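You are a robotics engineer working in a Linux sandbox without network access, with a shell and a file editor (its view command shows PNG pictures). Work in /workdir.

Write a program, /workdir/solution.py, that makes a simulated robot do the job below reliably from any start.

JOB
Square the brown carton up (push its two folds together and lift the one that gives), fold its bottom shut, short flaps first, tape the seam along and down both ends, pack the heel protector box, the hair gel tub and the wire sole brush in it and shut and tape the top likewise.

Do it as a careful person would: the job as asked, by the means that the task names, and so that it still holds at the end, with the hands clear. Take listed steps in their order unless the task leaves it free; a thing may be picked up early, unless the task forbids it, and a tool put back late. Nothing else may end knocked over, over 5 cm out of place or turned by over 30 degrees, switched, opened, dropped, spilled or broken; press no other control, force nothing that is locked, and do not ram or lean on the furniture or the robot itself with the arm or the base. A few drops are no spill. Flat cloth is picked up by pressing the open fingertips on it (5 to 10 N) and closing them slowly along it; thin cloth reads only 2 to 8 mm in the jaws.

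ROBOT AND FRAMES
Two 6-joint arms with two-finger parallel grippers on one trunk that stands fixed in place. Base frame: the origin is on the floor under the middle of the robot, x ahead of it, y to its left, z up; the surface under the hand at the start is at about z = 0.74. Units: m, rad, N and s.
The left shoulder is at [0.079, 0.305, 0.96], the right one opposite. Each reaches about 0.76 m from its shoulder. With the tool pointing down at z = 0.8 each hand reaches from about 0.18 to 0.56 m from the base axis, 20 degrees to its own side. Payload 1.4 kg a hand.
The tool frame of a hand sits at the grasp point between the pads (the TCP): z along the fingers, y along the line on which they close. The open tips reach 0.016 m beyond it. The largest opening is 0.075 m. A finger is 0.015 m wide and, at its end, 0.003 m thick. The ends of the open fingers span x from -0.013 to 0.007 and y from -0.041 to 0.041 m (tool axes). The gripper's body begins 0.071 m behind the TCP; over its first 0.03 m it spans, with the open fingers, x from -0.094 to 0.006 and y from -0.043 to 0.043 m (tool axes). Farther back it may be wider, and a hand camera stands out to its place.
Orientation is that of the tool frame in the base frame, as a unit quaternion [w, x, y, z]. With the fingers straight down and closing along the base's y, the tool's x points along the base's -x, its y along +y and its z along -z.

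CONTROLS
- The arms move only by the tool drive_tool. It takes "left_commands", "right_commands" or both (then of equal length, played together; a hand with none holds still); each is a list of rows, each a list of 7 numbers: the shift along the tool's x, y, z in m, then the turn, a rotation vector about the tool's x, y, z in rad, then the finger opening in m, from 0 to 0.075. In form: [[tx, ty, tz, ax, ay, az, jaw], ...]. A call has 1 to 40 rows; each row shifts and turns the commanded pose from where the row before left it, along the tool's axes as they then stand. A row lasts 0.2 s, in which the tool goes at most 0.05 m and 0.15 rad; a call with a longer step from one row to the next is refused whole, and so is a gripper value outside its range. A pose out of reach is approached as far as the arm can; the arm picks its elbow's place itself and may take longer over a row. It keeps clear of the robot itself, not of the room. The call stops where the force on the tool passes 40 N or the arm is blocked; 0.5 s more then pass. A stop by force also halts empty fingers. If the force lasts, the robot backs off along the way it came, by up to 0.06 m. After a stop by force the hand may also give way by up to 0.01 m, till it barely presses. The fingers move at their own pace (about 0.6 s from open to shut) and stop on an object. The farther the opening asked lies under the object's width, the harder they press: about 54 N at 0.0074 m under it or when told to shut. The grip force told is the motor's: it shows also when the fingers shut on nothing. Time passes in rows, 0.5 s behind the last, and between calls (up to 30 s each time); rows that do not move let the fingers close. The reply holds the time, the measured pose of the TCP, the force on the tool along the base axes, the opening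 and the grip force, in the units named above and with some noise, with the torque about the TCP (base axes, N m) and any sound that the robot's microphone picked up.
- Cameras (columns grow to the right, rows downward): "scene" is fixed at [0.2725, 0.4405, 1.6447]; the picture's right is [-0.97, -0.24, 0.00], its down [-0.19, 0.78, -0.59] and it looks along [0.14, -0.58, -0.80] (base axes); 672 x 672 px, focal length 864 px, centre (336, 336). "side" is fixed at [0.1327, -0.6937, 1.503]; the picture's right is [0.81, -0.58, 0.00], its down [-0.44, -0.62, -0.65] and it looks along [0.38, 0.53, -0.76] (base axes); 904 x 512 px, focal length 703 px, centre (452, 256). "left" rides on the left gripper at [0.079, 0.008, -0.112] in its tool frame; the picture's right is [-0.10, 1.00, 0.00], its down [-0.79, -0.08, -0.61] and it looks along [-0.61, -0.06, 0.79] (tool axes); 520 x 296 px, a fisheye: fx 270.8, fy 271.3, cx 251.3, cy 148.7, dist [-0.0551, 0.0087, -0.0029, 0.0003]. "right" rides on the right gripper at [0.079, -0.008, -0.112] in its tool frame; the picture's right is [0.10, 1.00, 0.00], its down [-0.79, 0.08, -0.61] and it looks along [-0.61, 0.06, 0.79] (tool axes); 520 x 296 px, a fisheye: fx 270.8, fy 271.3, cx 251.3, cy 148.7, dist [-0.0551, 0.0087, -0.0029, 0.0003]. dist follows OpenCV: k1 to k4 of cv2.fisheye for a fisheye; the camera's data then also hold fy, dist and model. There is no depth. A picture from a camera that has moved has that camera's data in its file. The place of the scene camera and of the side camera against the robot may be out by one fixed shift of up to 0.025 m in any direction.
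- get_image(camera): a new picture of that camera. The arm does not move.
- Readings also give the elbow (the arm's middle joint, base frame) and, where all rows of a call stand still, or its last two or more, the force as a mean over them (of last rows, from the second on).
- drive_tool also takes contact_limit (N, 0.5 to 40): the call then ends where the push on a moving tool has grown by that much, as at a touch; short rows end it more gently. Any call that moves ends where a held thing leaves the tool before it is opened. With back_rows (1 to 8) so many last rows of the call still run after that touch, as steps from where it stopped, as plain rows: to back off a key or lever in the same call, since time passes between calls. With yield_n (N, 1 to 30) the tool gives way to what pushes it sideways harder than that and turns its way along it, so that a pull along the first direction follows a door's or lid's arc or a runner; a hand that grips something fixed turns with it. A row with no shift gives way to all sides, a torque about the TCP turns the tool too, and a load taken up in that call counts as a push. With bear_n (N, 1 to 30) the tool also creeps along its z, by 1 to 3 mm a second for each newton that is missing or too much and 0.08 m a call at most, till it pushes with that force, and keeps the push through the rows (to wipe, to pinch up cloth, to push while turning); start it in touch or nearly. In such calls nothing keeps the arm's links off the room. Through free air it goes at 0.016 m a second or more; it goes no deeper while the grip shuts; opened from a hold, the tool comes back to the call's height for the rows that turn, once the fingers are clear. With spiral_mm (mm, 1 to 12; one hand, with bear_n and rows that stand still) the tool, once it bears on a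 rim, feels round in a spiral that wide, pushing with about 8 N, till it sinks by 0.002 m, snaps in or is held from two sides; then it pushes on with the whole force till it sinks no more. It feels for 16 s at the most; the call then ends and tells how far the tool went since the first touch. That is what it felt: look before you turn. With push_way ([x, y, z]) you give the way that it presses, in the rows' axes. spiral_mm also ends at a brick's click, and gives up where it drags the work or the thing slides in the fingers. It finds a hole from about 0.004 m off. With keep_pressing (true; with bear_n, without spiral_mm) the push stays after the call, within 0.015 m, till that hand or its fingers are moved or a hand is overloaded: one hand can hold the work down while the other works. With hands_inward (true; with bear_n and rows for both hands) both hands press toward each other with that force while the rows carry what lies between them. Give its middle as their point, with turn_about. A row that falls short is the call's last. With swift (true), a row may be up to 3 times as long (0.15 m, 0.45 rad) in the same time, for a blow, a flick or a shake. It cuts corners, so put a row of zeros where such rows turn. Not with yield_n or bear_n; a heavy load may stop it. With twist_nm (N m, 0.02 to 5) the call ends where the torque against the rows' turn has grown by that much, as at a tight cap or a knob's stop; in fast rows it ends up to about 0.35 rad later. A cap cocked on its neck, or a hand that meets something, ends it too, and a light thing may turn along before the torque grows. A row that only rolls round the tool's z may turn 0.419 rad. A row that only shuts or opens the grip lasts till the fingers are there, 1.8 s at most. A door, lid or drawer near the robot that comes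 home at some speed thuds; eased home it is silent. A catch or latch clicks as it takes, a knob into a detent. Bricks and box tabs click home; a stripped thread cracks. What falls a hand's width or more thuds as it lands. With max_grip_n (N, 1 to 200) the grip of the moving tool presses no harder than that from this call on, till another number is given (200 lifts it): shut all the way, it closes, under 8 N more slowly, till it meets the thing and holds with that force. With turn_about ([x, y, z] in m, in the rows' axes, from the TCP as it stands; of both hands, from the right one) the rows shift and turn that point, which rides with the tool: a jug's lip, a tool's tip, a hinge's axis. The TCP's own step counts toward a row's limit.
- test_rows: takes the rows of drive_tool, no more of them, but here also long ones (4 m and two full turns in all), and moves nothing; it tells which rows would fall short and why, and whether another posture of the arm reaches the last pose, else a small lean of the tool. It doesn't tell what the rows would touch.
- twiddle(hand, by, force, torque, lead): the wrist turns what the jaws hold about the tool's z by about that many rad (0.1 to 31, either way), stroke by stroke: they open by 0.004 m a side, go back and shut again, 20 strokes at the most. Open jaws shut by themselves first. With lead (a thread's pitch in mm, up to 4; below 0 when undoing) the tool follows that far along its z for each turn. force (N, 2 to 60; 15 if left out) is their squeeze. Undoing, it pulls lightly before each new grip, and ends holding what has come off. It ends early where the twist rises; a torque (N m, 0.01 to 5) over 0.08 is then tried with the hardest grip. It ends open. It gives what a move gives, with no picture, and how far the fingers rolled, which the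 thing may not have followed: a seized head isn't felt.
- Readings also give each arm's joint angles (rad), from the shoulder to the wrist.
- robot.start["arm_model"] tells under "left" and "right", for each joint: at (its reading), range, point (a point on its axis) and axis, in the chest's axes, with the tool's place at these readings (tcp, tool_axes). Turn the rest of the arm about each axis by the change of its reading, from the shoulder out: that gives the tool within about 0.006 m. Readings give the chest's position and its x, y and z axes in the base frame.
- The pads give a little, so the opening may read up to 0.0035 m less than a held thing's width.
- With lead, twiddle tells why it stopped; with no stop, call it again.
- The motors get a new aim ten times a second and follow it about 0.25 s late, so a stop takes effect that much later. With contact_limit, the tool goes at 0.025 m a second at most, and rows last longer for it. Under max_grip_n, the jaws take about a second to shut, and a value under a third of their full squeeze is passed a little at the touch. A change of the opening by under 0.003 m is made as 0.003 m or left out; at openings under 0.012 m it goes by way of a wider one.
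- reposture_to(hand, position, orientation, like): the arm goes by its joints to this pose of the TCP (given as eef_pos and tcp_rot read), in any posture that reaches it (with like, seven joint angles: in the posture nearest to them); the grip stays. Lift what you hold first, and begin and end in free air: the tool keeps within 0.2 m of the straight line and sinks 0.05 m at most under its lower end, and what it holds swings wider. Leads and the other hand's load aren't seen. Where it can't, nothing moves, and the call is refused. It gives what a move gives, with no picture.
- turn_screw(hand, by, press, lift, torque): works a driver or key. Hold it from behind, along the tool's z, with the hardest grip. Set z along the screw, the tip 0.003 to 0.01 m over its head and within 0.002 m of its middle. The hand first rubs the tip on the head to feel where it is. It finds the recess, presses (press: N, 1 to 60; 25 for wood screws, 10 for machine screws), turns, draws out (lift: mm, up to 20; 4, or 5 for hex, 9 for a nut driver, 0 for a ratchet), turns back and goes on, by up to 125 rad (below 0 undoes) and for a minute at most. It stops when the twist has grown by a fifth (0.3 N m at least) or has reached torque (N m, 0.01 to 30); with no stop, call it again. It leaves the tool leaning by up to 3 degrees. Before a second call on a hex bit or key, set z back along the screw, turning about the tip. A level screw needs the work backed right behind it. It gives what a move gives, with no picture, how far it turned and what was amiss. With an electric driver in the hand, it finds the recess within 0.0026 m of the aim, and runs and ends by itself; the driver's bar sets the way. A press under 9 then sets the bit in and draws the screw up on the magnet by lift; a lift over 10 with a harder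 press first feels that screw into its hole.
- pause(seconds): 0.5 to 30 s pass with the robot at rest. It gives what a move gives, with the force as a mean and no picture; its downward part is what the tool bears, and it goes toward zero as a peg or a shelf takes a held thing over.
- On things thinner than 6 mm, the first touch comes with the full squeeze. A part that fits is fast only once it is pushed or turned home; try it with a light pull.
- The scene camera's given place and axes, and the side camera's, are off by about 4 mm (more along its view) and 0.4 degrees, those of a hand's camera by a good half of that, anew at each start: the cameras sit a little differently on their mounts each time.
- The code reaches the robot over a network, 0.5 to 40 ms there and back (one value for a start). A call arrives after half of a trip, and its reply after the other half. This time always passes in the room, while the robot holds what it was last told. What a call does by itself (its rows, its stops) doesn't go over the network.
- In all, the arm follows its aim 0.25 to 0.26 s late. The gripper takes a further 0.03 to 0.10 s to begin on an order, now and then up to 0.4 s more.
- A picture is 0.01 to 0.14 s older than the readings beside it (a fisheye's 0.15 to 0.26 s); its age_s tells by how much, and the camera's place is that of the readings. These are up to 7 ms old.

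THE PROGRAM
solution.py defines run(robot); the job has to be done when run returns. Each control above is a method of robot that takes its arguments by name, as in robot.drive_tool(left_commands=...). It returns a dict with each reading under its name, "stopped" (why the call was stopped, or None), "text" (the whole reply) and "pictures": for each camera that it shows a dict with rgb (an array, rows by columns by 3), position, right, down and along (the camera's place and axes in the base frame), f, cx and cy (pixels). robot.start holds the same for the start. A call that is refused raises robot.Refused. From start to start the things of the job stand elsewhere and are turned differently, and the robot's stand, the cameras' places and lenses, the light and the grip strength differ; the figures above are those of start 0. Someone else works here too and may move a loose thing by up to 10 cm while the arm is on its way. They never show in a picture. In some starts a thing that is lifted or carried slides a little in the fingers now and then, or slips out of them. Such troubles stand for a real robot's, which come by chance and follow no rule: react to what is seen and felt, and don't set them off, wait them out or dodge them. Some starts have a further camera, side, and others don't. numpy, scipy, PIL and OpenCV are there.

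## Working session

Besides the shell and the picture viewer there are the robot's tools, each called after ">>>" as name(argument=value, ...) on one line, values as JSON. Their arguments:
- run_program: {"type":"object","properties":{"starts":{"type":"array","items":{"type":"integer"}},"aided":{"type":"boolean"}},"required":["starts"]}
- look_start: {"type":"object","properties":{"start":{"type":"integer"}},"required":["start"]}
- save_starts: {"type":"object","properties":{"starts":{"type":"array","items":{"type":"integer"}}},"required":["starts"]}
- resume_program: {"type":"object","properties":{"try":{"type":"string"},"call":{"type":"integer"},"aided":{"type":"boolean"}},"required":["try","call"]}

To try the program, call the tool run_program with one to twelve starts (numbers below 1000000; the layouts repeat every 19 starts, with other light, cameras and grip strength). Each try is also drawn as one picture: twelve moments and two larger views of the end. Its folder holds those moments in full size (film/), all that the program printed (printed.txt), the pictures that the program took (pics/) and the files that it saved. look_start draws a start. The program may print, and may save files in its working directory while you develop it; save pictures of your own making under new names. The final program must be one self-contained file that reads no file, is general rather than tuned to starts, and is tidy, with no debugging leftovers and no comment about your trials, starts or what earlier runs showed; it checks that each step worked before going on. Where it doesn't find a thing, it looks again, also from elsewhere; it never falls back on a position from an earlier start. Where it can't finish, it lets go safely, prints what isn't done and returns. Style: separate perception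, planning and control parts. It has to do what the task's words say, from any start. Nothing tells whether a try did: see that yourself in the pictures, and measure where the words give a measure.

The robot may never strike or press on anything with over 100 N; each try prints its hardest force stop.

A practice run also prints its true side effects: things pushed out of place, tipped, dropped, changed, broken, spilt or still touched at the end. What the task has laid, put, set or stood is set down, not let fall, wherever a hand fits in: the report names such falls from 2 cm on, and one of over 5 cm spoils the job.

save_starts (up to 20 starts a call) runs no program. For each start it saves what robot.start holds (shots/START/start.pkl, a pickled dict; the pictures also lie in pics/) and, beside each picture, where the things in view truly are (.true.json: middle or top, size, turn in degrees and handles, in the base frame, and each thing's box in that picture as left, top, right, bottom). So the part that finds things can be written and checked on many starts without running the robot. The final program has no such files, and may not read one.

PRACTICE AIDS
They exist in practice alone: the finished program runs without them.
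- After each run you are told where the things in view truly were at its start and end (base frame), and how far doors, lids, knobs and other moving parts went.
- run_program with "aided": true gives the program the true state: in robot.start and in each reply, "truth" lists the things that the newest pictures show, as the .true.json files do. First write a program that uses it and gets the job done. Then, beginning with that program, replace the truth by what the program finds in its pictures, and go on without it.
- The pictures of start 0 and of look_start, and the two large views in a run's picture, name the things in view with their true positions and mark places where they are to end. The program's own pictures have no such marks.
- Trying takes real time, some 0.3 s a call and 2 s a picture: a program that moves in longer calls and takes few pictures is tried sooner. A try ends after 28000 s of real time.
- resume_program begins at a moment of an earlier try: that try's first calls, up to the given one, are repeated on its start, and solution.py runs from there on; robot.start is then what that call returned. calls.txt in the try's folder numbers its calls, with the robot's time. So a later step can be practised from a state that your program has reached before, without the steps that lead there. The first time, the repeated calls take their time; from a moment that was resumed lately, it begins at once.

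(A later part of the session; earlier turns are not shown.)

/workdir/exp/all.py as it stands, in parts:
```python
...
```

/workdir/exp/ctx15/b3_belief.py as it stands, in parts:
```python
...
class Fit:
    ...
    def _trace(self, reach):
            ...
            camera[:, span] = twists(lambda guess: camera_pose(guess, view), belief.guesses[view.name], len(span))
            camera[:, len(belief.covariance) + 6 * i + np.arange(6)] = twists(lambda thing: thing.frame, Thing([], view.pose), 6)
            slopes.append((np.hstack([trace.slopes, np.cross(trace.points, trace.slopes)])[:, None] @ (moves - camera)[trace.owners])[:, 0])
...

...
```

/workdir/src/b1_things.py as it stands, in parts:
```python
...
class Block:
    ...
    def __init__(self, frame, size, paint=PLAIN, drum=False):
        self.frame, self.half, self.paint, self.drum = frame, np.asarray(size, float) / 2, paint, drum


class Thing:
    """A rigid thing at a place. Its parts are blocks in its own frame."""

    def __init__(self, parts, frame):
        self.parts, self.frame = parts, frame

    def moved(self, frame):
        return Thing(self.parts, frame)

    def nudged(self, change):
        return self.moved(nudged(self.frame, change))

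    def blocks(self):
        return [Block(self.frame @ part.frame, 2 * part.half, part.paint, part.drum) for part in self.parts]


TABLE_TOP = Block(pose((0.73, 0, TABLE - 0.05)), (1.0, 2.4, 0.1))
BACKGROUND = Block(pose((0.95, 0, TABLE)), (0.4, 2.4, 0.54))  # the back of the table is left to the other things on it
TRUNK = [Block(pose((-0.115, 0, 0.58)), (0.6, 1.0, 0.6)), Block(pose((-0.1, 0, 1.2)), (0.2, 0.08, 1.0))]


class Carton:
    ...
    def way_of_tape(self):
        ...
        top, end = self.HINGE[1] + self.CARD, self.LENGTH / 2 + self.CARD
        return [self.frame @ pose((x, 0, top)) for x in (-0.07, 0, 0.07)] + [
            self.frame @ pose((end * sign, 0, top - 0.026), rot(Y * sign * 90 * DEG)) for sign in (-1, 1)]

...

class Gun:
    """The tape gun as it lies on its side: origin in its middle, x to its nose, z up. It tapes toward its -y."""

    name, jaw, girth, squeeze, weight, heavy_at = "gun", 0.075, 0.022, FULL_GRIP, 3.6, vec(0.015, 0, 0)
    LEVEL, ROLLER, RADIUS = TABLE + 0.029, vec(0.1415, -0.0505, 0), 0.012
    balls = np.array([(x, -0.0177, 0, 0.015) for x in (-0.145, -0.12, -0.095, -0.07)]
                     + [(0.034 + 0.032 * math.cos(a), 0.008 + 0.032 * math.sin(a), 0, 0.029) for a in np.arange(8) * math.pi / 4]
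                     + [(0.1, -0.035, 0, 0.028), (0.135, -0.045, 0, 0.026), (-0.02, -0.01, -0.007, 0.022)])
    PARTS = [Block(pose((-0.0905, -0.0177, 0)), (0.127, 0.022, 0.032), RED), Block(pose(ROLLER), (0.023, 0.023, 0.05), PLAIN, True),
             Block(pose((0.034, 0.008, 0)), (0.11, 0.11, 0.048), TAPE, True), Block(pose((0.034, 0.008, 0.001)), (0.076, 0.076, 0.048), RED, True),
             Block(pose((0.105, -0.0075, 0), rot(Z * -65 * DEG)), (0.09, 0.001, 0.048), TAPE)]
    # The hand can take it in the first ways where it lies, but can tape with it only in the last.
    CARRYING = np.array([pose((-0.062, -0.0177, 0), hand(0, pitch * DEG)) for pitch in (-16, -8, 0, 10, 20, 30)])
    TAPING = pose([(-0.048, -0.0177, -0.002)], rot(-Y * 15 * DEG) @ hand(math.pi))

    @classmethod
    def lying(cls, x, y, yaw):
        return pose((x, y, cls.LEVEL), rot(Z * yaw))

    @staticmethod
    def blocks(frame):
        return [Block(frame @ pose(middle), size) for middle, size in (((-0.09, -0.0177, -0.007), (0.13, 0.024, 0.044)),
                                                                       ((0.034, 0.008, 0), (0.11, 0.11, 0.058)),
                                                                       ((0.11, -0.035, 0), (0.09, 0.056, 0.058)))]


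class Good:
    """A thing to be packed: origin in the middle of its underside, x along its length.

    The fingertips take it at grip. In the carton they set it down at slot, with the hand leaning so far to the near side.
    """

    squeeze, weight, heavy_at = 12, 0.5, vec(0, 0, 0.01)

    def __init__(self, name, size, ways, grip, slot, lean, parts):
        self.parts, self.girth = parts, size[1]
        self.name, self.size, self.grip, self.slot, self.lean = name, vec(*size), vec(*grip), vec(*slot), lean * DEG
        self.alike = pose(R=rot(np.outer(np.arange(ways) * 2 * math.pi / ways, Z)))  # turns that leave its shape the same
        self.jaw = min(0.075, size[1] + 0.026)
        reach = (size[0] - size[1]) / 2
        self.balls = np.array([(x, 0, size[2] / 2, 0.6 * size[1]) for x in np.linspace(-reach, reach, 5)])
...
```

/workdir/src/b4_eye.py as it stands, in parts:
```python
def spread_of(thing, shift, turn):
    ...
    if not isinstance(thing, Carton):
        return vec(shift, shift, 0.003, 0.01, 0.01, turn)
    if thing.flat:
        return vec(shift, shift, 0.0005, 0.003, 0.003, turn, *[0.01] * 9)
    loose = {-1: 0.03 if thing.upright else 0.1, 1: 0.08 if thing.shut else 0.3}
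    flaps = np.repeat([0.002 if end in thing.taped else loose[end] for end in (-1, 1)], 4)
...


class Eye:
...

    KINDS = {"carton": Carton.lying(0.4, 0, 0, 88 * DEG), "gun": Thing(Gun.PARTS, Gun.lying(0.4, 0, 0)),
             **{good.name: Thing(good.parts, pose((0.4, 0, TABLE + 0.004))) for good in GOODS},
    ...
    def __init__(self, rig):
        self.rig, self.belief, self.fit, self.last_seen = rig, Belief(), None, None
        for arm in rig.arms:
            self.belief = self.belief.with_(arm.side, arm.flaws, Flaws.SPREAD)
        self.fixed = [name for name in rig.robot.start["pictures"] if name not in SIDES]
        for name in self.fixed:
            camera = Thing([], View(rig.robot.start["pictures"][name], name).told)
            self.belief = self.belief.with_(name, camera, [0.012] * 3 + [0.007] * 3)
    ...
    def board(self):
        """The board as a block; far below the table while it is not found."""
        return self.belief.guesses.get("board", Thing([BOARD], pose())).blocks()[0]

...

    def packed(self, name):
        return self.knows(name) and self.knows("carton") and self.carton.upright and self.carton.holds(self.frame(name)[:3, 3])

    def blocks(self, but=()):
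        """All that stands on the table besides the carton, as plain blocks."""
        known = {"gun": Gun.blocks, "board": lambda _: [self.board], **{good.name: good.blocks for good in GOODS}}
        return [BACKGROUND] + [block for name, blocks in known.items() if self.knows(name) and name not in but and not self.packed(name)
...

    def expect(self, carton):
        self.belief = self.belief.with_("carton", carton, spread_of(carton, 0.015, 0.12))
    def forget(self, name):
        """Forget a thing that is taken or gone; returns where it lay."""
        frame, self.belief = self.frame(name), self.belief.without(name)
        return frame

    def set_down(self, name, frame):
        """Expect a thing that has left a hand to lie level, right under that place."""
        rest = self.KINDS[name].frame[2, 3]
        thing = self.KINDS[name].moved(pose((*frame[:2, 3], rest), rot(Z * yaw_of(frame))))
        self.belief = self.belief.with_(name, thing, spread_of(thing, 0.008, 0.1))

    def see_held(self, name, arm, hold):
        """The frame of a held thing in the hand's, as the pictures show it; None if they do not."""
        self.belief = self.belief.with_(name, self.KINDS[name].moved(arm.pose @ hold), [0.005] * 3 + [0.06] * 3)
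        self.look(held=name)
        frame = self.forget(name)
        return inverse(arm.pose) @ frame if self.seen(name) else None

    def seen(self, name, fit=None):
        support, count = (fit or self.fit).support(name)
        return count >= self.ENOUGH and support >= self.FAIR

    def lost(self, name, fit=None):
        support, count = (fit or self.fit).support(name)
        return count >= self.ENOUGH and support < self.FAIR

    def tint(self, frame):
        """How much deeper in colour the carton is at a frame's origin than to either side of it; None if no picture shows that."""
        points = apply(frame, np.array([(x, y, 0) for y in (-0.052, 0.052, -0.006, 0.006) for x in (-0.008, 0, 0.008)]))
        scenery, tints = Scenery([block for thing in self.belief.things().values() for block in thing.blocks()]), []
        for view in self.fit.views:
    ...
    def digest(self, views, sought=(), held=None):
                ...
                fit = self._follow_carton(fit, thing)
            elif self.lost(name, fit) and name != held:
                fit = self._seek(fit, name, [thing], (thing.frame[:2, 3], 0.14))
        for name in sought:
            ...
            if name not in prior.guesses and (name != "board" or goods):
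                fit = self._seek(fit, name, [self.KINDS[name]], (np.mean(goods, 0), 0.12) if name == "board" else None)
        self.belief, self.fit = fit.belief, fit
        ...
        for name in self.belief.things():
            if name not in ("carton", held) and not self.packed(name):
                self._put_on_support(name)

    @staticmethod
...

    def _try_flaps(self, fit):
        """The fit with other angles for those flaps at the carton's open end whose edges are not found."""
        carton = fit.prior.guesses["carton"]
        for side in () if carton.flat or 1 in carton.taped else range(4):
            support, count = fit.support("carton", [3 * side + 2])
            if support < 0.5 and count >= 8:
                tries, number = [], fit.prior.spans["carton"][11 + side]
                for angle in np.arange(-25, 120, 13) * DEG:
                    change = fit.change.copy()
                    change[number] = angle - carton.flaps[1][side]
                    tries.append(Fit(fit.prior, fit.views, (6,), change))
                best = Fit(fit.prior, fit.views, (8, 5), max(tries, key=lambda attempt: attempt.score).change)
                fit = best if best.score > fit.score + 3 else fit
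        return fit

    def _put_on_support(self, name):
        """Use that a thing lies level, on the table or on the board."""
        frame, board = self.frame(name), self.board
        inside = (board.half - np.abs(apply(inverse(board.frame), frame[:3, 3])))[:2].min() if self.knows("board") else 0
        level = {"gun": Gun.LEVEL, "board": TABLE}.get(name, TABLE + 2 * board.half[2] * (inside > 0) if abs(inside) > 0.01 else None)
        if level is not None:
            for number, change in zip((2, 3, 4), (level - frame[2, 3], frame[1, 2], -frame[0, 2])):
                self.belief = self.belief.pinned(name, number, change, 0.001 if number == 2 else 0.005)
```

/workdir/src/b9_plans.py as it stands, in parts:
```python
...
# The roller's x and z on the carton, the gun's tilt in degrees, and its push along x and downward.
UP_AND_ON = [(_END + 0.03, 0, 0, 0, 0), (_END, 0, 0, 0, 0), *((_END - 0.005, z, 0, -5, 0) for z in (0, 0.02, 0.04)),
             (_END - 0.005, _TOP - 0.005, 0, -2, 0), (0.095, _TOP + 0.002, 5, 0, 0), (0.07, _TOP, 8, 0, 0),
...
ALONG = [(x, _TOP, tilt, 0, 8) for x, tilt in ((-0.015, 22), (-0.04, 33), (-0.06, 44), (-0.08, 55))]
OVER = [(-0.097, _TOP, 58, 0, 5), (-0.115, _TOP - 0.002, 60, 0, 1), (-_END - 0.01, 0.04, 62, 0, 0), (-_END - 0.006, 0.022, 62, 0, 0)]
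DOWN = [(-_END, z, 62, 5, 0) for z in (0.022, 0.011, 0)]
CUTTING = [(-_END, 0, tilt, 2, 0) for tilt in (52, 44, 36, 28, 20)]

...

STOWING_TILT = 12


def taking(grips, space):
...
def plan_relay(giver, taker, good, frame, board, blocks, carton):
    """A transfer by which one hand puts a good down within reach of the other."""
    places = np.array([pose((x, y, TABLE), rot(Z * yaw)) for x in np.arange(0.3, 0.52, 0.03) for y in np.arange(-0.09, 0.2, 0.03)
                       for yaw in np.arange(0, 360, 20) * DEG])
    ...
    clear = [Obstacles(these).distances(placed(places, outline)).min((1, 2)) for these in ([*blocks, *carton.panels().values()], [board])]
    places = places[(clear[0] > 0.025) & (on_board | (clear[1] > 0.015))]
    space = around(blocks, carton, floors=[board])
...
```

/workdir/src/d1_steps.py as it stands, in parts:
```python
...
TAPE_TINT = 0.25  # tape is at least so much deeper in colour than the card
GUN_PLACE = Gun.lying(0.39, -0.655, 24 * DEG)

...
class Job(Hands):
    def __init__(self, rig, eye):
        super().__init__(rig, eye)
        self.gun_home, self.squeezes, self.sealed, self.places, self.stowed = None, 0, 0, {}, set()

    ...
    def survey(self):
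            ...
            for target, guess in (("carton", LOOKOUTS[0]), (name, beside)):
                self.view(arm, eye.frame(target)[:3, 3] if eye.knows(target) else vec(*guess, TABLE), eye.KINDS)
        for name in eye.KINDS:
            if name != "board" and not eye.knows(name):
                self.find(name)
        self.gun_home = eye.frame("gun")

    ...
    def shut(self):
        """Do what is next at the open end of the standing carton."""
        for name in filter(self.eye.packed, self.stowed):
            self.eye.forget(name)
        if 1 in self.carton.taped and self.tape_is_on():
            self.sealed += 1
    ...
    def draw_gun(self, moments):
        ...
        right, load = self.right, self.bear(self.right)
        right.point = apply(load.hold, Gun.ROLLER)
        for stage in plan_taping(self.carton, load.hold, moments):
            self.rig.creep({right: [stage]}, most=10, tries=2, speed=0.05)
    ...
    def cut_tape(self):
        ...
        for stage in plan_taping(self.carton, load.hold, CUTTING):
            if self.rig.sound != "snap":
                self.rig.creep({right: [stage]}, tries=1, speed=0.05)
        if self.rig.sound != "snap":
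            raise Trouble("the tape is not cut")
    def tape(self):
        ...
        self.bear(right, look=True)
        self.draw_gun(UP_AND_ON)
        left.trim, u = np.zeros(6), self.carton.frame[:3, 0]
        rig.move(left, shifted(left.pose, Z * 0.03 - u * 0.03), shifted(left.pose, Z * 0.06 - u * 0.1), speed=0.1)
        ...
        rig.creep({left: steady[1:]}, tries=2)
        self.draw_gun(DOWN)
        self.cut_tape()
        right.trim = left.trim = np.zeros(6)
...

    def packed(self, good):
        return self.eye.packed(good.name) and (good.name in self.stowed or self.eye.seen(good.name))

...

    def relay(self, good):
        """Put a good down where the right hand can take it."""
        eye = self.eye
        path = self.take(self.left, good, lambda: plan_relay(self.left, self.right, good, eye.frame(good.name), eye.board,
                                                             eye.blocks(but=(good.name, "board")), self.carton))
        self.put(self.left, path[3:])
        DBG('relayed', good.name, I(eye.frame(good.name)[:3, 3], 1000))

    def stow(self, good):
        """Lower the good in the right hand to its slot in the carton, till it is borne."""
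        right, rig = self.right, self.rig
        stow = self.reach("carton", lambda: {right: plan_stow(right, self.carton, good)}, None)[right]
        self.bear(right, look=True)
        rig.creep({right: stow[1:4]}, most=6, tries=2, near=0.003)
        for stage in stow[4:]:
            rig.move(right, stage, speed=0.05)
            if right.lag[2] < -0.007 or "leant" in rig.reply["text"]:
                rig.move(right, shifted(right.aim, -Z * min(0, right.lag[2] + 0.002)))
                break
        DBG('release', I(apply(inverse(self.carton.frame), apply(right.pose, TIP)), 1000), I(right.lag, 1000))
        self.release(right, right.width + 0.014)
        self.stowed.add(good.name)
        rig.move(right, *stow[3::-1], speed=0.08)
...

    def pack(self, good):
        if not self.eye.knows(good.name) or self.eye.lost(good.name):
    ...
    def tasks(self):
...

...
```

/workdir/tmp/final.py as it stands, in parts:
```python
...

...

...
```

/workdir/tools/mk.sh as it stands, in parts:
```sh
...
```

```bash
cd /workdir; cat > /tmp/x.py <<'EOF'
exec(open('/workdir/tools/state.py').read())
L=load_log('runs/099_start21')
for l in L[-7:]:
    r=l['right']; print(round(l['t'],1), I(r['pose'][:3,3],1000), I(r['aim'][:3,3],1000), round(gap(r['pose'],r['aim'])[1]/DEG), r['text'][:160].replace('\n',' | '))
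EOF
python3 /tmp/x.py; python3 tools/sheet.py tmp/a.png 2 1000 $(ls runs/099_start21/film/* | tail -2) 2>&1 | tail -1; ls runs/099_start21/film | tail -4
```

```text
437.8 (271 -7 960) (267 -2 960) 0 time_s: 437.8 | left_eef_pos: [0.4372, -0.1494, 0.9058] | left_tcp_rot: [0.005, 0.187, 0.849, -0.494] | left_ft_force: [-2.1, 2.4, 12.3] | left_moment: [-0.07, 0.0, 0.0
438.5 (271 -7 952) (267 -2 952) 0 time_s: 438.5 | left_eef_pos: [0.4372, -0.1494, 0.9057] | left_tcp_rot: [0.005, 0.187, 0.849, -0.494] | left_ft_force: [-2.1, 1.8, 11.4] | left_moment: [-0.1, 0.05, 0.0
439.8 (287 -25 974) (284 -24 974) 1 time_s: 439.8 | left_eef_pos: [0.4371, -0.1494, 0.9057] | left_tcp_rot: [0.005, 0.187, 0.849, -0.494] | left_ft_force: [-2.4, 3.2, 11.6] | left_moment: [-0.17, 0.0, 0.0
440.9 (298 -40 989) (297 -39 989) 0 time_s: 440.9 | left_eef_pos: [0.4371, -0.1494, 0.9057] | left_tcp_rot: [0.005, 0.187, 0.849, -0.494] | left_ft_force: [-2.2, 1.6, 11.6] | left_moment: [-0.06, -0.01, 0
442.4 (309 -52 1008) (310 -56 1001) 2 time_s: 442.4 | left_eef_pos: [0.4371, -0.1495, 0.9057] | left_tcp_rot: [0.005, 0.187, 0.849, -0.494] | left_ft_force: [-3.6, 2.8, 12.9] | left_moment: [-0.15, -0.02, 0
443.5 (322 -65 1021) (325 -75 1010) 3 time_s: 443.5 | left_eef_pos: [0.4372, -0.1495, 0.9057] | left_tcp_rot: [0.005, 0.187, 0.849, -0.494] | left_ft_force: [-3.8, 2.4, 12.0] | left_moment: [-0.07, 0.12, 0.
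444.7 (335 -77 1030) (340 -94 1016) 3 time_s: 444.7 | left_eef_pos: [0.4372, -0.1495, 0.9057] | left_tcp_rot: [0.005, 0.187, 0.849, -0.494] | left_ft_force: [-3.6, 3.0, 12.7] | left_moment: [-0.08, -0.02, 0
08_401s.png
09_413s.png
10_436s.png
11_445s.png
```

```bash
cd /workdir; python3 - <<'EOF'
from PIL import Image
im=Image.open('runs/099_start21/film/11_445s.png'); print(im.size)
EOF
ls runs/099_start21 runs/099_start21/pics | tail -12; grep -n "heard" runs/099_start21/calls.txt | tail -5 | cut -c1-200
```

```text
(640, 400)
385_left.json
385_left.png
386_right.json
386_right.png
410_scene.json
410_scene.png
411_side.json
411_side.png
412_left.json
412_left.png
413_right.json
413_right.png
```

View /workdir/runs/099_start21/film/11_445s.png

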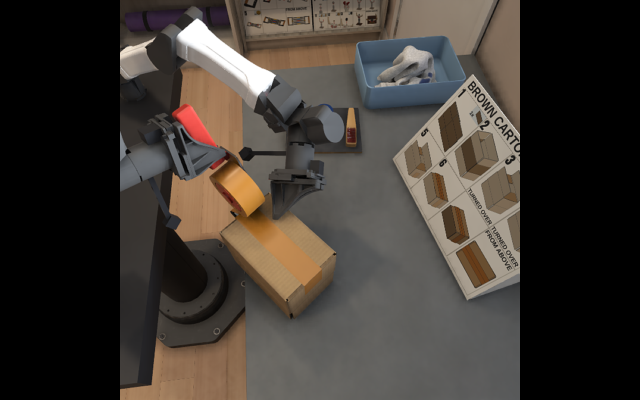

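```bash
cd /workdir; cat tools/ed.py; cat tools/replay.py | cut -c1-220; cat > /tmp/e1.py <<'EOF'
exec(open('/workdir/tools/ed.py').read())
B3='/workdir/src/b3_belief.py'
# things with kinds
cut(T,'class Thing:','TABLE_TOP = ','''class Thing:
    """A rigid thing at a place. Its kind has painted parts and, round these, a hull of plain blocks."""

    def __init__(self, kind, frame):
        self.kind, self.frame = kind, frame

    def moved(self, frame):
        return Thing(self.kind, frame)

    def nudged(self, change):
        return self.moved(nudged(self.frame, change))

    def blocks(self):
        return [part.moved(self.frame) for part in self.kind.parts]

    def hull(self):
        return [part.moved(self.frame) for part in self.kind.hull]


''')
sub(T,'''paint, drum

''','''paint, drum

    def moved(self, motion):
        return Block(motion @ self.frame, 2 * self.half, self.paint, self.drum)

''')
s=open(T).read()
a=s.index('class Gun:')
s=s[:a]+'''class Gun:
    """The tape gun as it lies on its side: origin in its middle, x to its nose, z up. It tapes toward its -y."""

    name, level, fallen = "gun", TABLE + 0.029, False
    jaw, girth, squeeze, weight, heavy_at = 0.075, 0.022, FULL_GRIP, 3.6, vec(0.015, 0, 0)
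    ROLLER, RADIUS = vec(0.1415, -0.0505, 0), 0.012
    balls = np.array([(x, -0.0177, 0, 0.015) for x in (-0.145, -0.12, -0.095, -0.07)]
                     + [(0.034 + 0.032 * math.cos(a), 0.008 + 0.032 * math.sin(a), 0, 0.029) for a in np.arange(8) * math.pi / 4]
                     + [(0.1, -0.035, 0, 0.028), (0.135, -0.045, 0, 0.026), (-0.02, -0.01, -0.007, 0.022)])
    parts = [Block(pose((-0.0905, -0.0177, 0)), (0.127, 0.022, 0.032), RED), Block(pose(ROLLER), (0.023, 0.023, 0.05), PLAIN, True),
             Block(pose((0.034, 0.008, 0)), (0.11, 0.11, 0.048), TAPE, True), Block(pose((0.034, 0.008, 0.001)), (0.076, 0.076, 0.048), RED, True),
             Block(pose((0.105, -0.0075, 0), rot(Z * -65 * DEG)), (0.09, 0.001, 0.048), TAPE)]
    hull = [Block(pose((-0.09, -0.0177, -0.007)), (0.13, 0.024, 0.044)), Block(pose((0.034, 0.008, 0)), (0.11, 0.11, 0.058)),
            Block(pose((0.11, -0.035, 0)), (0.09, 0.056, 0.058))]
    # The hand can take it in the first ways where it lies, but can tape with it only in the last.
    CARRYING = np.array([pose((-0.062, -0.0177, 0), hand(0, pitch * DEG)) for pitch in (-16, -8, 0, 10, 20, 30)])
    TAPING = pose([(-0.048, -0.0177, -0.002)], rot(-Y * 15 * DEG) @ hand(math.pi))


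class Board:
    """What the goods lie on."""

    name, level, fallen = "board", TABLE, False
    parts = hull = [Block(pose(Z * 0.004), (0.17, 0.22, 0.008), SLATE)]


class Good:
    """A thing to be packed: origin in the middle of its underside, x along its length.

    The fingertips take it at grip. In the carton they set it down at slot, with the hand leaning so far to the near side.
    """

    level, squeeze, weight, heavy_at = TABLE + 0.004, 12, 0.5, vec(0, 0, 0.01)

    def __init__(self, name, size, grip, slot, lean, parts, fallen=False):
        self.name, self.size, self.grip, self.slot, self.lean = name, vec(*size), vec(*grip), vec(*slot), lean
        self.parts, self.hull, self.fallen = parts, [Block(pose(Z * size[2] / 2), size)], fallen
        ways = 24 if math.isclose(size[0], size[1]) else 2
        self.alike = pose(R=rot(np.outer(np.arange(ways) * 2 * math.pi / ways, Z)))  # turns that leave its outline the same
        self.girth, self.jaw = size[1], min(0.075, size[1] + 0.026)
        reach = (size[0] - size[1]) / 2
        self.balls = np.array([(x, 0, size[2] / 2, 0.6 * max(size[1:])) for x in np.linspace(-reach, reach, 5)])

    def rolled(self, degrees):
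        """The same good after a fall, in which it has rolled about its length. Where it is taller, it is gripped farther from its middle."""
        turn = rot(X * degrees * DEG)
        size = np.abs(turn) @ self.size
        motion = pose(Z * size[2] / 2, turn) @ pose(-Z * self.size[2] / 2)
        grip = self.grip * (size[2] / self.size[2], 1, 1)
        return Good(self.name, size, grip, self.slot, self.lean, [part.moved(motion) for part in self.parts], True)


# Nothing tall may lie at the left end of the carton, where a flap is bent far in.
BOX = Good("heel protector box", (0.075, 0.05, 0.032), (0.012, 0, 0.018), (-0.028, -0.017), -1 * DEG,
           [Block(pose(Z * 0.016), (0.075, 0.05, 0.032), PINK)])
TUB = Good("hair gel tub", (0.054, 0.054, 0.037), (0, 0, 0.022), (0.062, -0.017), -2 * DEG,
           [Block(pose(Z * 0.0305), (0.054, 0.054, 0.012), BLUE, True), Block(pose(Z * 0.0125), (0.047, 0.047, 0.025), BLUE, True)])
BRUSH = Good("wire sole brush", (0.14, 0.03, 0.026), (0.02, 0, 0.003), (0.035, 0.037), 18 * DEG,
             [Block(pose((0.033, 0, 0.007)), (0.074, 0.029, 0.014), WOOD), Block(pose((0.04, 0, 0.015)), (0.052, 0.025, 0.01), BRISTLE),
              *(Block(pose((-0.036, 0.0045 * s, 0.007), rot(Z * 5.5 * DEG * s)), (0.067, 0.0135, 0.014), WOOD) for s in (1, -1))])
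GOODS = (BOX, TUB, BRUSH)
FALLEN = {good.name: [good.rolled(degrees) for degrees in ways] for good, ways in zip(GOODS, ((0, 90), (0, 90, 180), (0, 90, 180, 270)))}
'''
open(T,'w').write(s)
sub(B3,'Thing([], view.pose)','Thing(None, view.pose)')

# eye
sub(EYE,'''        return vec(shift, shift, 0.003, 0.01, 0.01, turn)''','''        return vec(shift, shift, *((0.006, 0.1, 0.1) if thing.kind.fallen else (0.003, 0.01, 0.01)), turn)''')
sub(EYE,'0.08 if thing.shut else 0.3}','0.08 if thing.shut else 0.12}')
cut(EYE,'    KINDS = {','    ENOUGH','''    NAMES = ("carton", *(kind.name for kind in (Gun, *GOODS, Board)))
''')
sub(EYE,'''Belief(), None, None
''','''Belief(), None, None
        self.kinds = {kind.name: [kind] for kind in (Gun, *GOODS, Board)}  # the ways in which each thing may lie
        self.hints = {}  # where to look first for the things that are forgotten
''')
sub(EYE,'Thing([], View(','Thing(None, View(')
sub(EYE,'Thing([BOARD], pose())).blocks()','Thing(Board, pose())).hull()')
sub(EYE,'''    def packed(self, name):''','''    def kind(self, name):
        return self.belief.guesses[name].kind

    def whereabouts(self, name):
        """Where a thing is, or else where it was last; None if it has never been seen."""
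        return self.frame(name)[:3, 3] if self.knows(name) else self.hints.get(name)

    def packed(self, name):''')
cut(EYE,'        known = {"gun": Gun.blocks','    def expect','''        return [BACKGROUND] + [block for name, thing in self.belief.things().items() if name not in ("carton", *but) and not self.packed(name)
                               for block in thing.hull()]

''')
cut(EYE,'        frame, self.belief = self.frame(name), self.belief.without(name)','    def seen(','''        frame, self.belief = self.frame(name), self.belief.without(name)
        self.hints[name] = frame[:3, 3]
        return frame

    def set_down(self, kind, frame):
        """Expect a thing that has left a hand to lie level, right under that place."""
        thing = Thing(kind, pose((*frame[:2, 3], kind.level), rot(Z * yaw_of(frame))))
        self.belief = self.belief.with_(kind.name, thing, spread_of(thing, 0.008, 0.1))

    def drop(self, name, point):
        """Note that a thing has fallen from near a point, and may lie in any way."""
        self.kinds[name], self.hints[name] = FALLEN.get(name, self.kinds[name]), vec(*point[:2], TABLE)

    def see_held(self, kind, arm, hold):
        """The frame of a held thing in the hand's, as the pictures show it; None if they do not."""
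        self.belief = self.belief.with_(kind.name, Thing(kind, arm.pose @ hold), [0.005] * 3 + [0.06] * 3)
        self.look(held=kind.name)
        frame = self.forget(kind.name)
        return inverse(arm.pose) @ frame if self.seen(kind.name) else None

    def glimpse(self, name):
        """Whether at least the paint of a good is seen inside of the open carton; it is then taken to lie there."""
        shape = Thing(self.kinds[name][0], pose(Z * (TABLE + 0.02)))
        for place in likely_places(shape, self.fit.views, self.carton.blocks(), 1, (self.carton.frame[:2, 3], 0.08)):
            self.belief = self.belief.with_(name, place, spread_of(place, 0.015, 0.12))
        return self.packed(name)

''')
sub(EYE,'''            elif self.lost(name, fit) and name != held:
                fit = self._seek(fit, name, [thing], (thing.frame[:2, 3], 0.14))''','''            elif name != held and (self.lost(name, fit) or thing.kind.fallen and not self.packed(name) and 0 < fit.support(name)[0] < 0.6):
                fit = self._seek(fit, name, self._shapes(name) if thing.kind.fallen else [thing], (thing.frame[:2, 3], 0.14))''')
sub(EYE,'[self.KINDS[name]], (np.mean','self._shapes(name), (np.mean')
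sub(EYE,'''            if name not in ("carton", held) and not self.packed(name):
                self._put_on_support(name)
''','''            if name not in ("carton", held) and not self.packed(name) and not self.kind(name).fallen:
                self._put_on_support(name)

    def _shapes(self, name):
        """A thing that is sought, in each of the ways in which it may lie."""
        if name == "carton":
            return [Carton.lying(0.4, 0, 0, 88 * DEG)]
        return [Thing(kind, pose((0.4, 0, kind.level))) for kind in self.kinds[name]]
''')
cut(EYE,'    def _try_flaps','    def _put_on_support','''    def _try_flaps(self, fit):
        """The fit with other angles for those flaps at the carton's open end whose edges are not found.

        Beside a long flap that is folded, a short one is either trapped under it or upright.
        """
        for side in (NEAR, FAR, LEFT, RIGHT):
            carton = fit.prior.guesses["carton"]
            if carton.flat or 1 in carton.taped or fit.support("carton", [3 * side + 2])[0] > 0.5:
                continue
            covered = side in (LEFT, RIGHT) and fit.belief.guesses["carton"].flaps[1][[NEAR, FAR]].max() > 25 * DEG
            change, tries = fit.change.copy(), []
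            change[fit.prior.spans["carton"][11 + side]] = 0
            for angle in (5, 85) if covered else range(-25, 120, 13):
                prior = fit.prior.loosened("carton", 0.1 * np.eye(15)[11 + side])
                prior.guesses["carton"] = carton.folded({side: angle * DEG})
                tries.append(Fit(prior, fit.views, (6,), change))
            best = max(tries, key=lambda attempt: attempt.score)
            best = Fit(best.prior, fit.views, (8, 5), best.change)
            fit = best if best.score > fit.score + 8 else fit
        return fit

''')
sub(EYE,'''        level = {"gun": Gun.LEVEL, "board": TABLE}.get(name, TABLE + 2 * board.half[2] * (inside > 0) if abs(inside) > 0.01 else None)
        if level is not None:
''','''        level = self.kind(name).level if name in ("gun", "board") else TABLE + 2 * board.half[2] * (inside > 0)
        if name in ("gun", "board") or abs(inside) > 0.01:
''')

# plans
cut(P,'UP_AND_ON = ','ALONG = ','''# The tape tears where it spans more than about 0.05 m without being pressed on.
UP_AND_ON = [(_END + 0.03, 0, 0, 0, 0), (_END, 0, 0, 0, 0), *((_END - 0.005, z, 0, -5, 0) for z in (0, 0.016, 0.032, 0.044)),
             (_END - 0.005, _TOP - 0.005, 0, -2, 0), (0.082, _TOP + 0.001, 7, 0, 0), (0.076, _TOP, 9, 0, 6),
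             *((x, _TOP, 12, 0, 8) for x in (0.065, 0.04, 0.01))]
''')
sub(P,'for z in (0.022, 0.011, 0)]','for z in (0.024, 0.014, 0.005)]')
sub(P,'(-_END - 0.006, 0.022, 62, 0, 0)','(-_END - 0.006, 0.024, 62, 0, 0)')
sub(P,'CUTTING = [(-_END, 0, tilt','CUTTING = [(-_END, 0.005, tilt')
sub(P,'places = places[(clear[0] > 0.025) & (on_board | (clear[1] > 0.015))]','places = places[(clear[0] > 0.025) & (on_board | (clear[1] > 0.015) & (places[:, 0, 3] > SAFE_FROM_EDGE))]')
sub(P,'STOWING_TILT = 12\n','STOWING_TILT = 12\nSAFE_FROM_EDGE = 0.365  # nearer to the robot than this there may be no table\n')
sub(P,'for x in np.arange(0.3, 0.52, 0.03) for y','for x in np.arange(0.31, 0.53, 0.03) for y')

# control
sub(C,'self.reply, self.sound = robot.start, None','self.reply, self.sounds = robot.start, []')
cut(C,'        """Take in a reply:','        for arm in self.arms:\n            arm.read','''        """Take in a reply: its readings and the sounds that it tells of."""
        self.reply = reply
        self.sounds += re.findall(r"\\w+", " ".join(re.findall(r"heard:(.*)", reply["text"])))
''')

# hands
sub(H,'self.loads = {}\n','self.loads, self.homes = {}, {}  # what each hand holds, and where each thing was first taken from\n')
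sub(H,'''        if eye.knows(name):
            spots = [eye.frame(name)[:3, 3]] + sorted(spots, key=lambda spot: math.dist(spot, eye.frame(name)[:3, 3]))
''','''        first = eye.whereabouts(name)
        if first is not None:
            spots = [first] + sorted(spots, key=lambda spot: math.dist(spot, first))
''')
sub(H,'''        rig.move(arm, path[1], speed=0.08)
        rig.settle(arm)
        rig.grip(arm, SHUT''','''        if self.eye.kind(kind.name) is not kind:
            raise Trouble("the %s lies in another way" % kind.name)
        rig.move(arm, path[1], speed=0.08)
        rig.settle(arm)
        rig.grip(arm, SHUT''')
sub(H,'kind.girth) > 0.008:','kind.girth) > 0.008 + 0.005 * kind.fallen:')
sub(H,'''        self.loads[arm] = Load(''','''        self.homes.setdefault(kind.name, self.eye.frame(kind.name))
        self.loads[arm] = Load(''')
sub(H,'self.eye.see_held(load.kind.name, arm','self.eye.see_held(load.kind, arm')
sub(H,'self.eye.set_down(load.kind.name, arm','self.eye.set_down(load.kind, arm')
sub(H,'''        for arm, load in list(self.loads.items()):
            if arm.width < load.kind.girth / 2:
                self.release(arm, load.kind.jaw)
''','''        self.rig.rest(1.0)
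        for arm, load in list(self.loads.items()):
            if arm.width < load.kind.girth / 2:
                self.eye.drop(self.loads.pop(arm).kind.name, arm.pose[:3, 3])
                arm.carry()
''')

# steps
sub(S,'GUN_PLACE = Gun.lying(0.39, -0.655, 24 * DEG)','GUN_PLACE = pose((0.39, -0.655, Gun.level), rot(Z * 24 * DEG))')
sub(S,'self.gun_home, self.squeezes, self.sealed, self.places, self.stowed = None, 0, 0, {}, set()','self.surveyed, self.torn, self.squeezes, self.sealed, self.places, self.stowed = False, False, 0, 0, {}, set()')
sub(S,'vec(*guess, TABLE), eye.KINDS)','vec(*guess, TABLE), eye.NAMES)')
sub(S,'for name in eye.KINDS:','for name in eye.NAMES:')
sub(S,'self.gun_home = eye.frame("gun")','self.surveyed = True')
sub(S,'lambda: self.gun_home is not None','lambda: self.surveyed')
sub(S,'lambda: self.gun_at(self.gun_home), lambda: self.move_gun(self.gun_home)','lambda: self.gun_at(self.homes["gun"]), lambda: self.move_gun(self.homes["gun"])')
sub(S,'''        for name in filter(self.eye.packed, self.stowed):
            self.eye.forget(name)
        if 1 in self.carton.taped and self.tape_is_on():''','''        for name in filter(self.eye.packed, FALLEN):
            self.eye.forget(name)
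        if 1 in self.carton.taped and self.tape_is_on() and not self.torn:''')
sub(S,'''            if self.rig.sound != "snap":
                self.rig.creep({right: [stage]}, tries=1, speed=0.05)
        if self.rig.sound != "snap":''','''            if "snap" not in self.rig.sounds:
                self.rig.creep({right: [stage]}, tries=1, speed=0.05)
        if "snap" not in self.rig.sounds:''')
sub(S,'''        right.point = apply(load.hold, Gun.ROLLER)
        for stage in plan_taping(self.carton, load.hold, CUTTING):''','''        right.point, self.rig.sounds = apply(load.hold, Gun.ROLLER), self.rig.sounds[-1:]
        for stage in plan_taping(self.carton, load.hold, CUTTING):''')
sub(S,'''        self.draw_gun(UP_AND_ON)
''','''        self.torn, rig.sounds = True, []
        self.draw_gun(UP_AND_ON)
''')
sub(S,'''        self.draw_gun(DOWN)
''','''        self.draw_gun(DOWN[:-1])
        self.torn = "snap" in rig.sounds
        self.draw_gun(DOWN[-1:])
''')
cut(S,'    def relay(self, good):','    def stow(','''    def relay(self, good):
        """Put a good down where the right hand can take it as it has to."""
        eye = self.eye

        def plan(giver):
            return plan_relay(giver, self.right, good, eye.frame(good.name), eye.board, eye.blocks(but=(good.name, "board")), self.carton)

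        arm, _ = first_plan(((arm, plan(arm)) for arm in self.rig.arms), "no hand can take the " + good.name)
        self.put(arm, self.take(arm, good, partial(plan, arm))[3:])
        DBG('relayed', good.name, I(eye.frame(good.name)[:3, 3], 1000))

    def find_good(self, name):
        """Look for a good on the table and, if it is nowhere there, for a glimpse of it in the carton."""
        try:
            self.find(name)
        except Trouble:
            self.view(self.right, self.carton.frame[:3, 3])
            if not self.eye.glimpse(name):
                raise
            self.stowed.add(name)

''')
sub(S,'''    def pack(self, good):
        if not self.eye.knows(good.name) or self.eye.lost(good.name):
            return self.find(good.name)
''','''    def pack(self, name):
        if not self.eye.knows(name) or self.eye.lost(name) or self.eye.packed(name):
            return self.find_good(name)
        good = self.eye.kind(name)
''')
sub(S,'''    def packed(self, good):
        return self.eye.packed(good.name) and (good.name in self.stowed or self.eye.seen(good.name))''','''    def packed(self, name):
        return self.eye.packed(name) and (name in self.stowed or self.eye.seen(name))''')
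sub(S,'partial(self.packed, good), partial(self.in_place, partial(self.pack, good)), 8','partial(self.packed, good.name), partial(self.in_place, partial(self.pack, good.name)), 10')
sub(T,'for x in (-0.07, 0, 0.07)] + [','for x in (-0.078, 0, 0.078)] + [')
D='/workdir/src/dbg.py'
sub(D,"('gun_home','squeezes','stowed','places','sealed')","('homes','surveyed','torn','squeezes','stowed','places','sealed')")
sub(D,"last_seen=s.last_seen,","last_seen=s.last_seen,kinds=dict(s.kinds),")
sub('/workdir/tools/dry.py',"Eye.set_down(s,n,true_frame(th,n))","Eye.set_down(s,s.kinds[n][0],true_frame(th,n))")
sub('/workdir/tools/dry.py',"def set_down(s,name,goal): Eye.set_down(s,name,goal); print(","def set_down(s,kind,goal): name=kind.name; Eye.set_down(s,kind,goal); print(")
sub('/workdir/tools/dry.py',"setattr(self,'sound','snap')","setattr(self,'sounds',['snap'] if any(f.name=='cut_tape' for f in traceback.extract_stack()) else [])")
EOF
python3 /tmp/e1.py; grep -n "Gun.LEVEL\|Gun.blocks\|Gun.lying\|\.KINDS\|BOARD\b\|good.blocks\|\.sound\b" src/* tools/*.py | cut -c1-140; sed -n 13,19p src/dbg.py
```

```text
import re
def sub(f,a,b,n=1):
    s=open(f).read(); assert s.count(a)>=1,(f,a); assert n!=1 or s.count(a)==1,(f,a,s.count(a)); open(f,'w').write(s.replace(a,b))
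def cut(f,start,end,new):
    """replace from the text `start` up to (not including) the text `end`"""
    s=open(f).read(); assert s.count(start)==1,(f,start,s.count(start)); i=s.index(start); j=s.index(end,i+1) if end else len(s); open(f,'w').write(s[:i]+new+s[j:])
H='src/d0_hands.py'; C,P,S,T,EYE,SP='src/c_control.py','src/b9_plans.py','src/d1_steps.py','src/b1_things.py','src/b4_eye.py','src/b8_space.py'
"""offline replay of recorded looks: python3 tools/replay.py RUN [chain] [t ...]"""
exec(open('/workdir/tools/state.py').read())
import sys
def sights(run):
    out=[]
    with open(f'/workdir/runs/{run}/sights.pkl','rb') as f:
        while True:
            try: out.append(_U(f).load())
            except EOFError: return out
def views_of(d,cams=CAMERAS):
    out=[]
    for v in d['views']:
        if v.name in cams: w=copy.copy(v); w.rgb=np.float32(cv2.imdecode(v.rgb,1)); w.free=cv2.imdecode(v.free,0); out.append(w)
    return out
def redo(d,cams=CAMERAS,prior=None):
    eye=Eye.__new__(Eye); eye.belief=prior or d['prior']; eye.last_seen=d.get('last_seen'); eye.digest(views_of(d,cams),d['sought'],d['held']); return eye
def show(fit,k=1.0,cams=CAMERAS,only=None):
    ims=[]; fit.place_cameras()
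    S=Scenery([b for t in fit.belief.things().values() for b in t.blocks()])
    for v in fit.views:
        if v.name not in cams: continue
        t=Trace(v,S,4); f=(t.weights*np.exp(-0.5*t.offsets**2/1.44)).sum(1)
        im=cv2.resize(np.clip(v.rgb[:,:,::-1],0,255).astype(np.uint8),None,fx=k,fy=k,interpolation=cv2.INTER_CUBIC)
        for q,g in zip(t.pixels,f): cv2.circle(im,tuple(np.int32((q+.5)*k*16)),14,(0,255,0) if g>0.25 else (0,0,255),-1,cv2.LINE_AA,4)
        px=t.pixels if only is None else t.pixels[np.array(fit.names)[t.owners]==only]
        if (v.stance is None or only) and len(px):
            lo=np.maximum(px.min(0)*k-25,0).astype(int); hi=(px.max(0)*k+25).astype(int); im=im[lo[1]:hi[1],lo[0]:hi[0]]
        if len(px): ims.append(im)
    return ims
def tile(ims,f='/workdir/tmp/a.png',width=1500):
    rows=[[]]
    for im in ims:
        if sum(i.shape[1] for i in rows[-1])+im.shape[1]>width: rows.append([])
        rows[-1].append(im)
    rows=[np.hstack([np.pad(i,((0,max(j.shape[0] for j in r)-i.shape[0]),(0,0),(0,0))) for i in r]) for r in rows if r]
    w=max(r.shape[1] for r in rows); cv2.imwrite(f,np.vstack([np.pad(r,((0,0),(0,w-r.shape[1]),(0,0))) for r in rows]))
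if __name__=='__main__':
    L=sights(sys.argv[1]); ts=[float(a) for a in sys.argv[2:] if a[0].isdigit()]; cams=[c for c in CAMERAS if '-'+c not in sys.argv]; V2[0]='-v' in sys.argv; ims=[]
    for d in L:
        if ts and min(abs(d['t']-t) for t in ts)>0.6: continue
        t0=time.time(); eye=redo(d,cams); print(f"{d['t']:.0f}",d['step'][1 if d['step'][0] in('inspect','glance') else 0],errors(eye,d['truth'],bool(ts)),f'{time.time()-t0:.1f}s')
        if ts: ims+=show(eye.fit,1.5 if '-c' in sys.argv else 1,only='carton' if '-c' in sys.argv else None)
    if ims: tile(ims)
tools/places.py:17:    r=Mock(i%19); rig=Rig(r); eye=Ideal(rig,i); blocks=[BACKGROUND]+Gun.blocks(GUN_PLACE); t0=time.time()
class _P(pickle.Pickler):
    def persistent_id(s,o): return o.__name__ if isinstance(o,type) and globals().get(o.__name__) is o and o.__module__==__name__ else None
    def reducer_override(s,o):
        if type(o).__module__==__name__ and not isinstance(o,type) and hasattr(o,'__dict__') and not callable(o): return (object.__new__,(type(o),),o.__dict__)
        return NotImplemented
class _U(pickle.Unpickler):
    def persistent_load(s,n): return globals()[n]
```

```bash
cd /workdir; cat > /tmp/e2.py <<'EOF'
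exec(open('/workdir/tools/ed.py').read())
sub(S,'''        right.point, self.rig.sounds = apply(load.hold, Gun.ROLLER), self.rig.sounds[-1:]
''','''        right.point = apply(load.hold, Gun.ROLLER)
''')
sub(S,'if "snap" not in self.rig.sounds:','if self.rig.sounds[-1:] != ["snap"]:',2)
R='/workdir/tools/replay.py'
sub(R,"            except EOFError: return out\n","""            except EOFError: return out
            for n,g in out[-1]['prior'].guesses.items():
                if isinstance(g,Thing) and not hasattr(g,'kind'): g.kind={k.name:k for k in (Gun,*GOODS,Board)}.get(n)
""")
sub(R,"eye.last_seen=d.get('last_seen');","eye.last_seen=d.get('last_seen'); eye.hints={}; eye.kinds=dict(d.get('kinds') or {k.name:[k] for k in (Gun,*GOODS,Board)});")
sub('/workdir/tools/places.py','Gun.blocks(GUN_PLACE)','Thing(Gun,GUN_PLACE).hull()')
EOF
python3 /tmp/e2.py; tools/mk.sh exp/all.py; cat > tools/flaps.py <<'EOF'
"""flap errors over the recorded looks: flaps.py RUN..."""
exec(open('/workdir/tools/replay.py').read().split("if __name__")[0])
for run in sys.argv[1:]:
    E=[]; t0=time.time()
    for d in sights(run):
        p=d['prior']
        if 'carton' not in p.guesses or p.guesses['carton'].flat or 1 in p.guesses['carton'].taped: continue
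        for k in p.spans['carton'][11:]:
            if p.covariance[k,k]>0.25**2: p.covariance[k,k]=0.12**2
        eye=redo(d); T,e=carton_error(eye.carton,d['truth'])
        if T is None: continue
        E.append(np.abs(e[5:]).max())
        if E[-1]>9: print(run,round(d['t']),d['step'][:3],'exp',I(p.guesses['carton'].flaps[1]/DEG),'true',I(T.flaps[1]/DEG),'err',I(e[5:]))
    print(run,len(E),'median',np.median(E).round(1),round(time.time()-t0),'s')
EOF
(python3 tools/flaps.py 097_start21 097_start23 > tmp/f1.txt 2>&1 &); python3 tools/flaps.py 097_start0 097_start20 096_start7; sleep 20; cat tmp/f1.txt
```

```text
097_start0 303 ['glance', 'clamp', 'tape'] exp (90 90 90 90) true (90 90 90 90) err (-8 2 -6 -34)
097_start0 314 ['see_held', 'bear', 'tape'] exp (82 91 87 92) true (90 90 90 90) err (-8 1 -3 -32)
097_start0 41 median 1.1 166 s
097_start20 246 ['reach', 'take_long_flap', 'fold_long_flap'] exp (83 -1 81 36) true (86 -0 84 37) err (-11 -1 -4 0)
097_start20 286 ['reach', 'clamp', 'tape'] exp (74 37 81 33) true (85 37 85 33) err (-11 -0 1 -0)
097_start20 300 ['glance', 'clamp', 'tape'] exp (90 90 90 90) true (90 90 90 90) err (9 3 -2 -54)
097_start20 311 ['see_held', 'bear', 'tape'] exp (99 90 86 97) true (90 90 90 90) err (12 -0 -4 6)
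097_start20 851 ['see_held', 'bear', 'tape'] exp (97 93 96 92) true (90 89 90 89) err (10 6 12 2)
097_start20 47 median 1.0 86 s
096_start7 297 ['reach', 'clamp', 'tape'] exp (104 36 86 30) true (84 37 86 30) err (20 -0 -0 -1)
096_start7 332 ['see_held', 'bear', 'tape'] exp (92 91 83 92) true (90 90 90 90) err (2 -63 -7 2)
096_start7 784 ['glance', 'fold_right_flap', 'shut'] exp (17 -2 89 0) true (17 -1 86 0) err (-1 -1 58 -1)
096_start7 875 ['glance', 'clamp', 'tape'] exp (90 90 90 90) true (89 82 89 83) err (3 13 -1 -1)
096_start7 37 median 1.3 67 s
```

```bash
cd /workdir; cat tmp/f1.txt; grep -n "EYE@" runs/097_start0/dev.txt runs/097_start20/dev.txt runs/096_start7/dev.txt | sed 's/.*EYE@/@/' | grep " C(" | cut -c1-90 | tr '\n' ';' | cut -c1-2500
```

```text
097_start21 260 ['glance', 'fold_right_flap', 'shut'] exp (88 -1 86 0) true (60 -0 85 8) err (26 0 -3 -2)
097_start21 72 median 1.1 318 s
097_start23 201 ['view', 'find', 'inspect'] exp (-0 1 0 -1) true (-0 -1 0 0) err (44 9 79 -4)
097_start23 216 ['view', 'find', 'inspect'] exp (50 4 -6 50) true (-0 -1 0 0) err (50 5 -5 50)
097_start23 231 ['view', 'find', 'inspect'] exp (50 4 -6 50) true (-0 -1 0 0) err (50 5 -6 50)
097_start23 834 ['reach', 'take_long_flap', 'fold_right_flap'] exp (16 -2 86 0) true (17 -1 86 0) err (-1 -0 38 -0)
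097_start23 839 ['glance', 'fold_right_flap', 'shut'] exp (16 -2 123 0) true (17 -1 86 1) err (-1 -0 46 -1)
097_start23 893 ['view', 'find', 'inspect'] exp (87 38 121 37) true (85 38 86 37) err (-0 -0 43 -1)
097_start23 48 median 1.0 67 s
@6 C(-9 -6 -1)0 sk0 (0 0 0 0)[0.85 382];@303 C(1 -1 0)0 sk0 (-7 1 -2 2)[0.46 1109];@314 C(1 -1 -1)1 sk0 (-8 1 -3 2)[0.45 994] gun(1 -1 -2)12[0.44 338];@393 C(1 -1 1)3 sk0 (0 0 0 0)[0.49 841];@7 C(6 8 0)1 sk0 (0 0 0 0)[0.82 609];@50 C(-2 -1 4)3 sk-1 (0 0 -1 0)[0.82 679];@246 C(0 -2 -1)0 sk0 (-12 -1 -2 0)[0.63 1101];@286 C(-2 -2 -1)0 sk0 (-11 0 -5 0)[0.61 1078];@300 C(-1 -1 0)0 sk0 (9 0 -4 7)[0.47 1210];@311 C(-1 -1 0)0 sk0 (12 0 -4 6)[0.47 962] gun(-1 -3 -4)21[0.43 309];@393 C(-3 -1 1)3 sk0 (0 0 0 0)[0.50 792];@786 C(-1 -2 0)0 sk0 (-10 -1 -3 0)[0.61 1077];@828 C(-1 -1 -1)1 sk0 (-8 0 -5 0)[0.61 1013];@840 C(-3 -1 -1)2 sk-1 (7 4 6 2)[0.50 1080];@851 C(-3 -1 -1)1 sk-1 (10 4 12 2)[0.47 770] gun(-2 -4 -4)-13[0.48 280];@285 C(0 1 1)0 sk1 (19 0 0 0)[0.65 635];@297 C(0 -1 1)0 sk1 (20 0 0 -1)[0.59 678];@310 C(-2 -1 2)1 sk0 (2 0 -7 2)[0.46 753];@332 C(-1 -1 1)1 sk0 (2 3 -7 2)[0.48 761] gun(1 -1 -1)-29[0.58 280];@599 C(-5 -3 1)0 sk0 (-1 -1 -1 -1)[0.67 939];@740 C(1 -1 0)0 sk0 (-1 -1 -29 0)[0.63 667];@784 C(0 -1 0)0 sk0 (0 -1 58 -1)[0.65 727];@838 C(1 -1 -1)0 sk1 (-1 -1 -20 -1)[0.57 712];@875 C(-1 0 1)2 sk2 (0 -1 -1 8)[0.43 779];@894 C(0 -1 1)2 sk1 (-1 -1 -1 8)[0.46 766] gun(1 -2 -1)22[0.54 269];
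```

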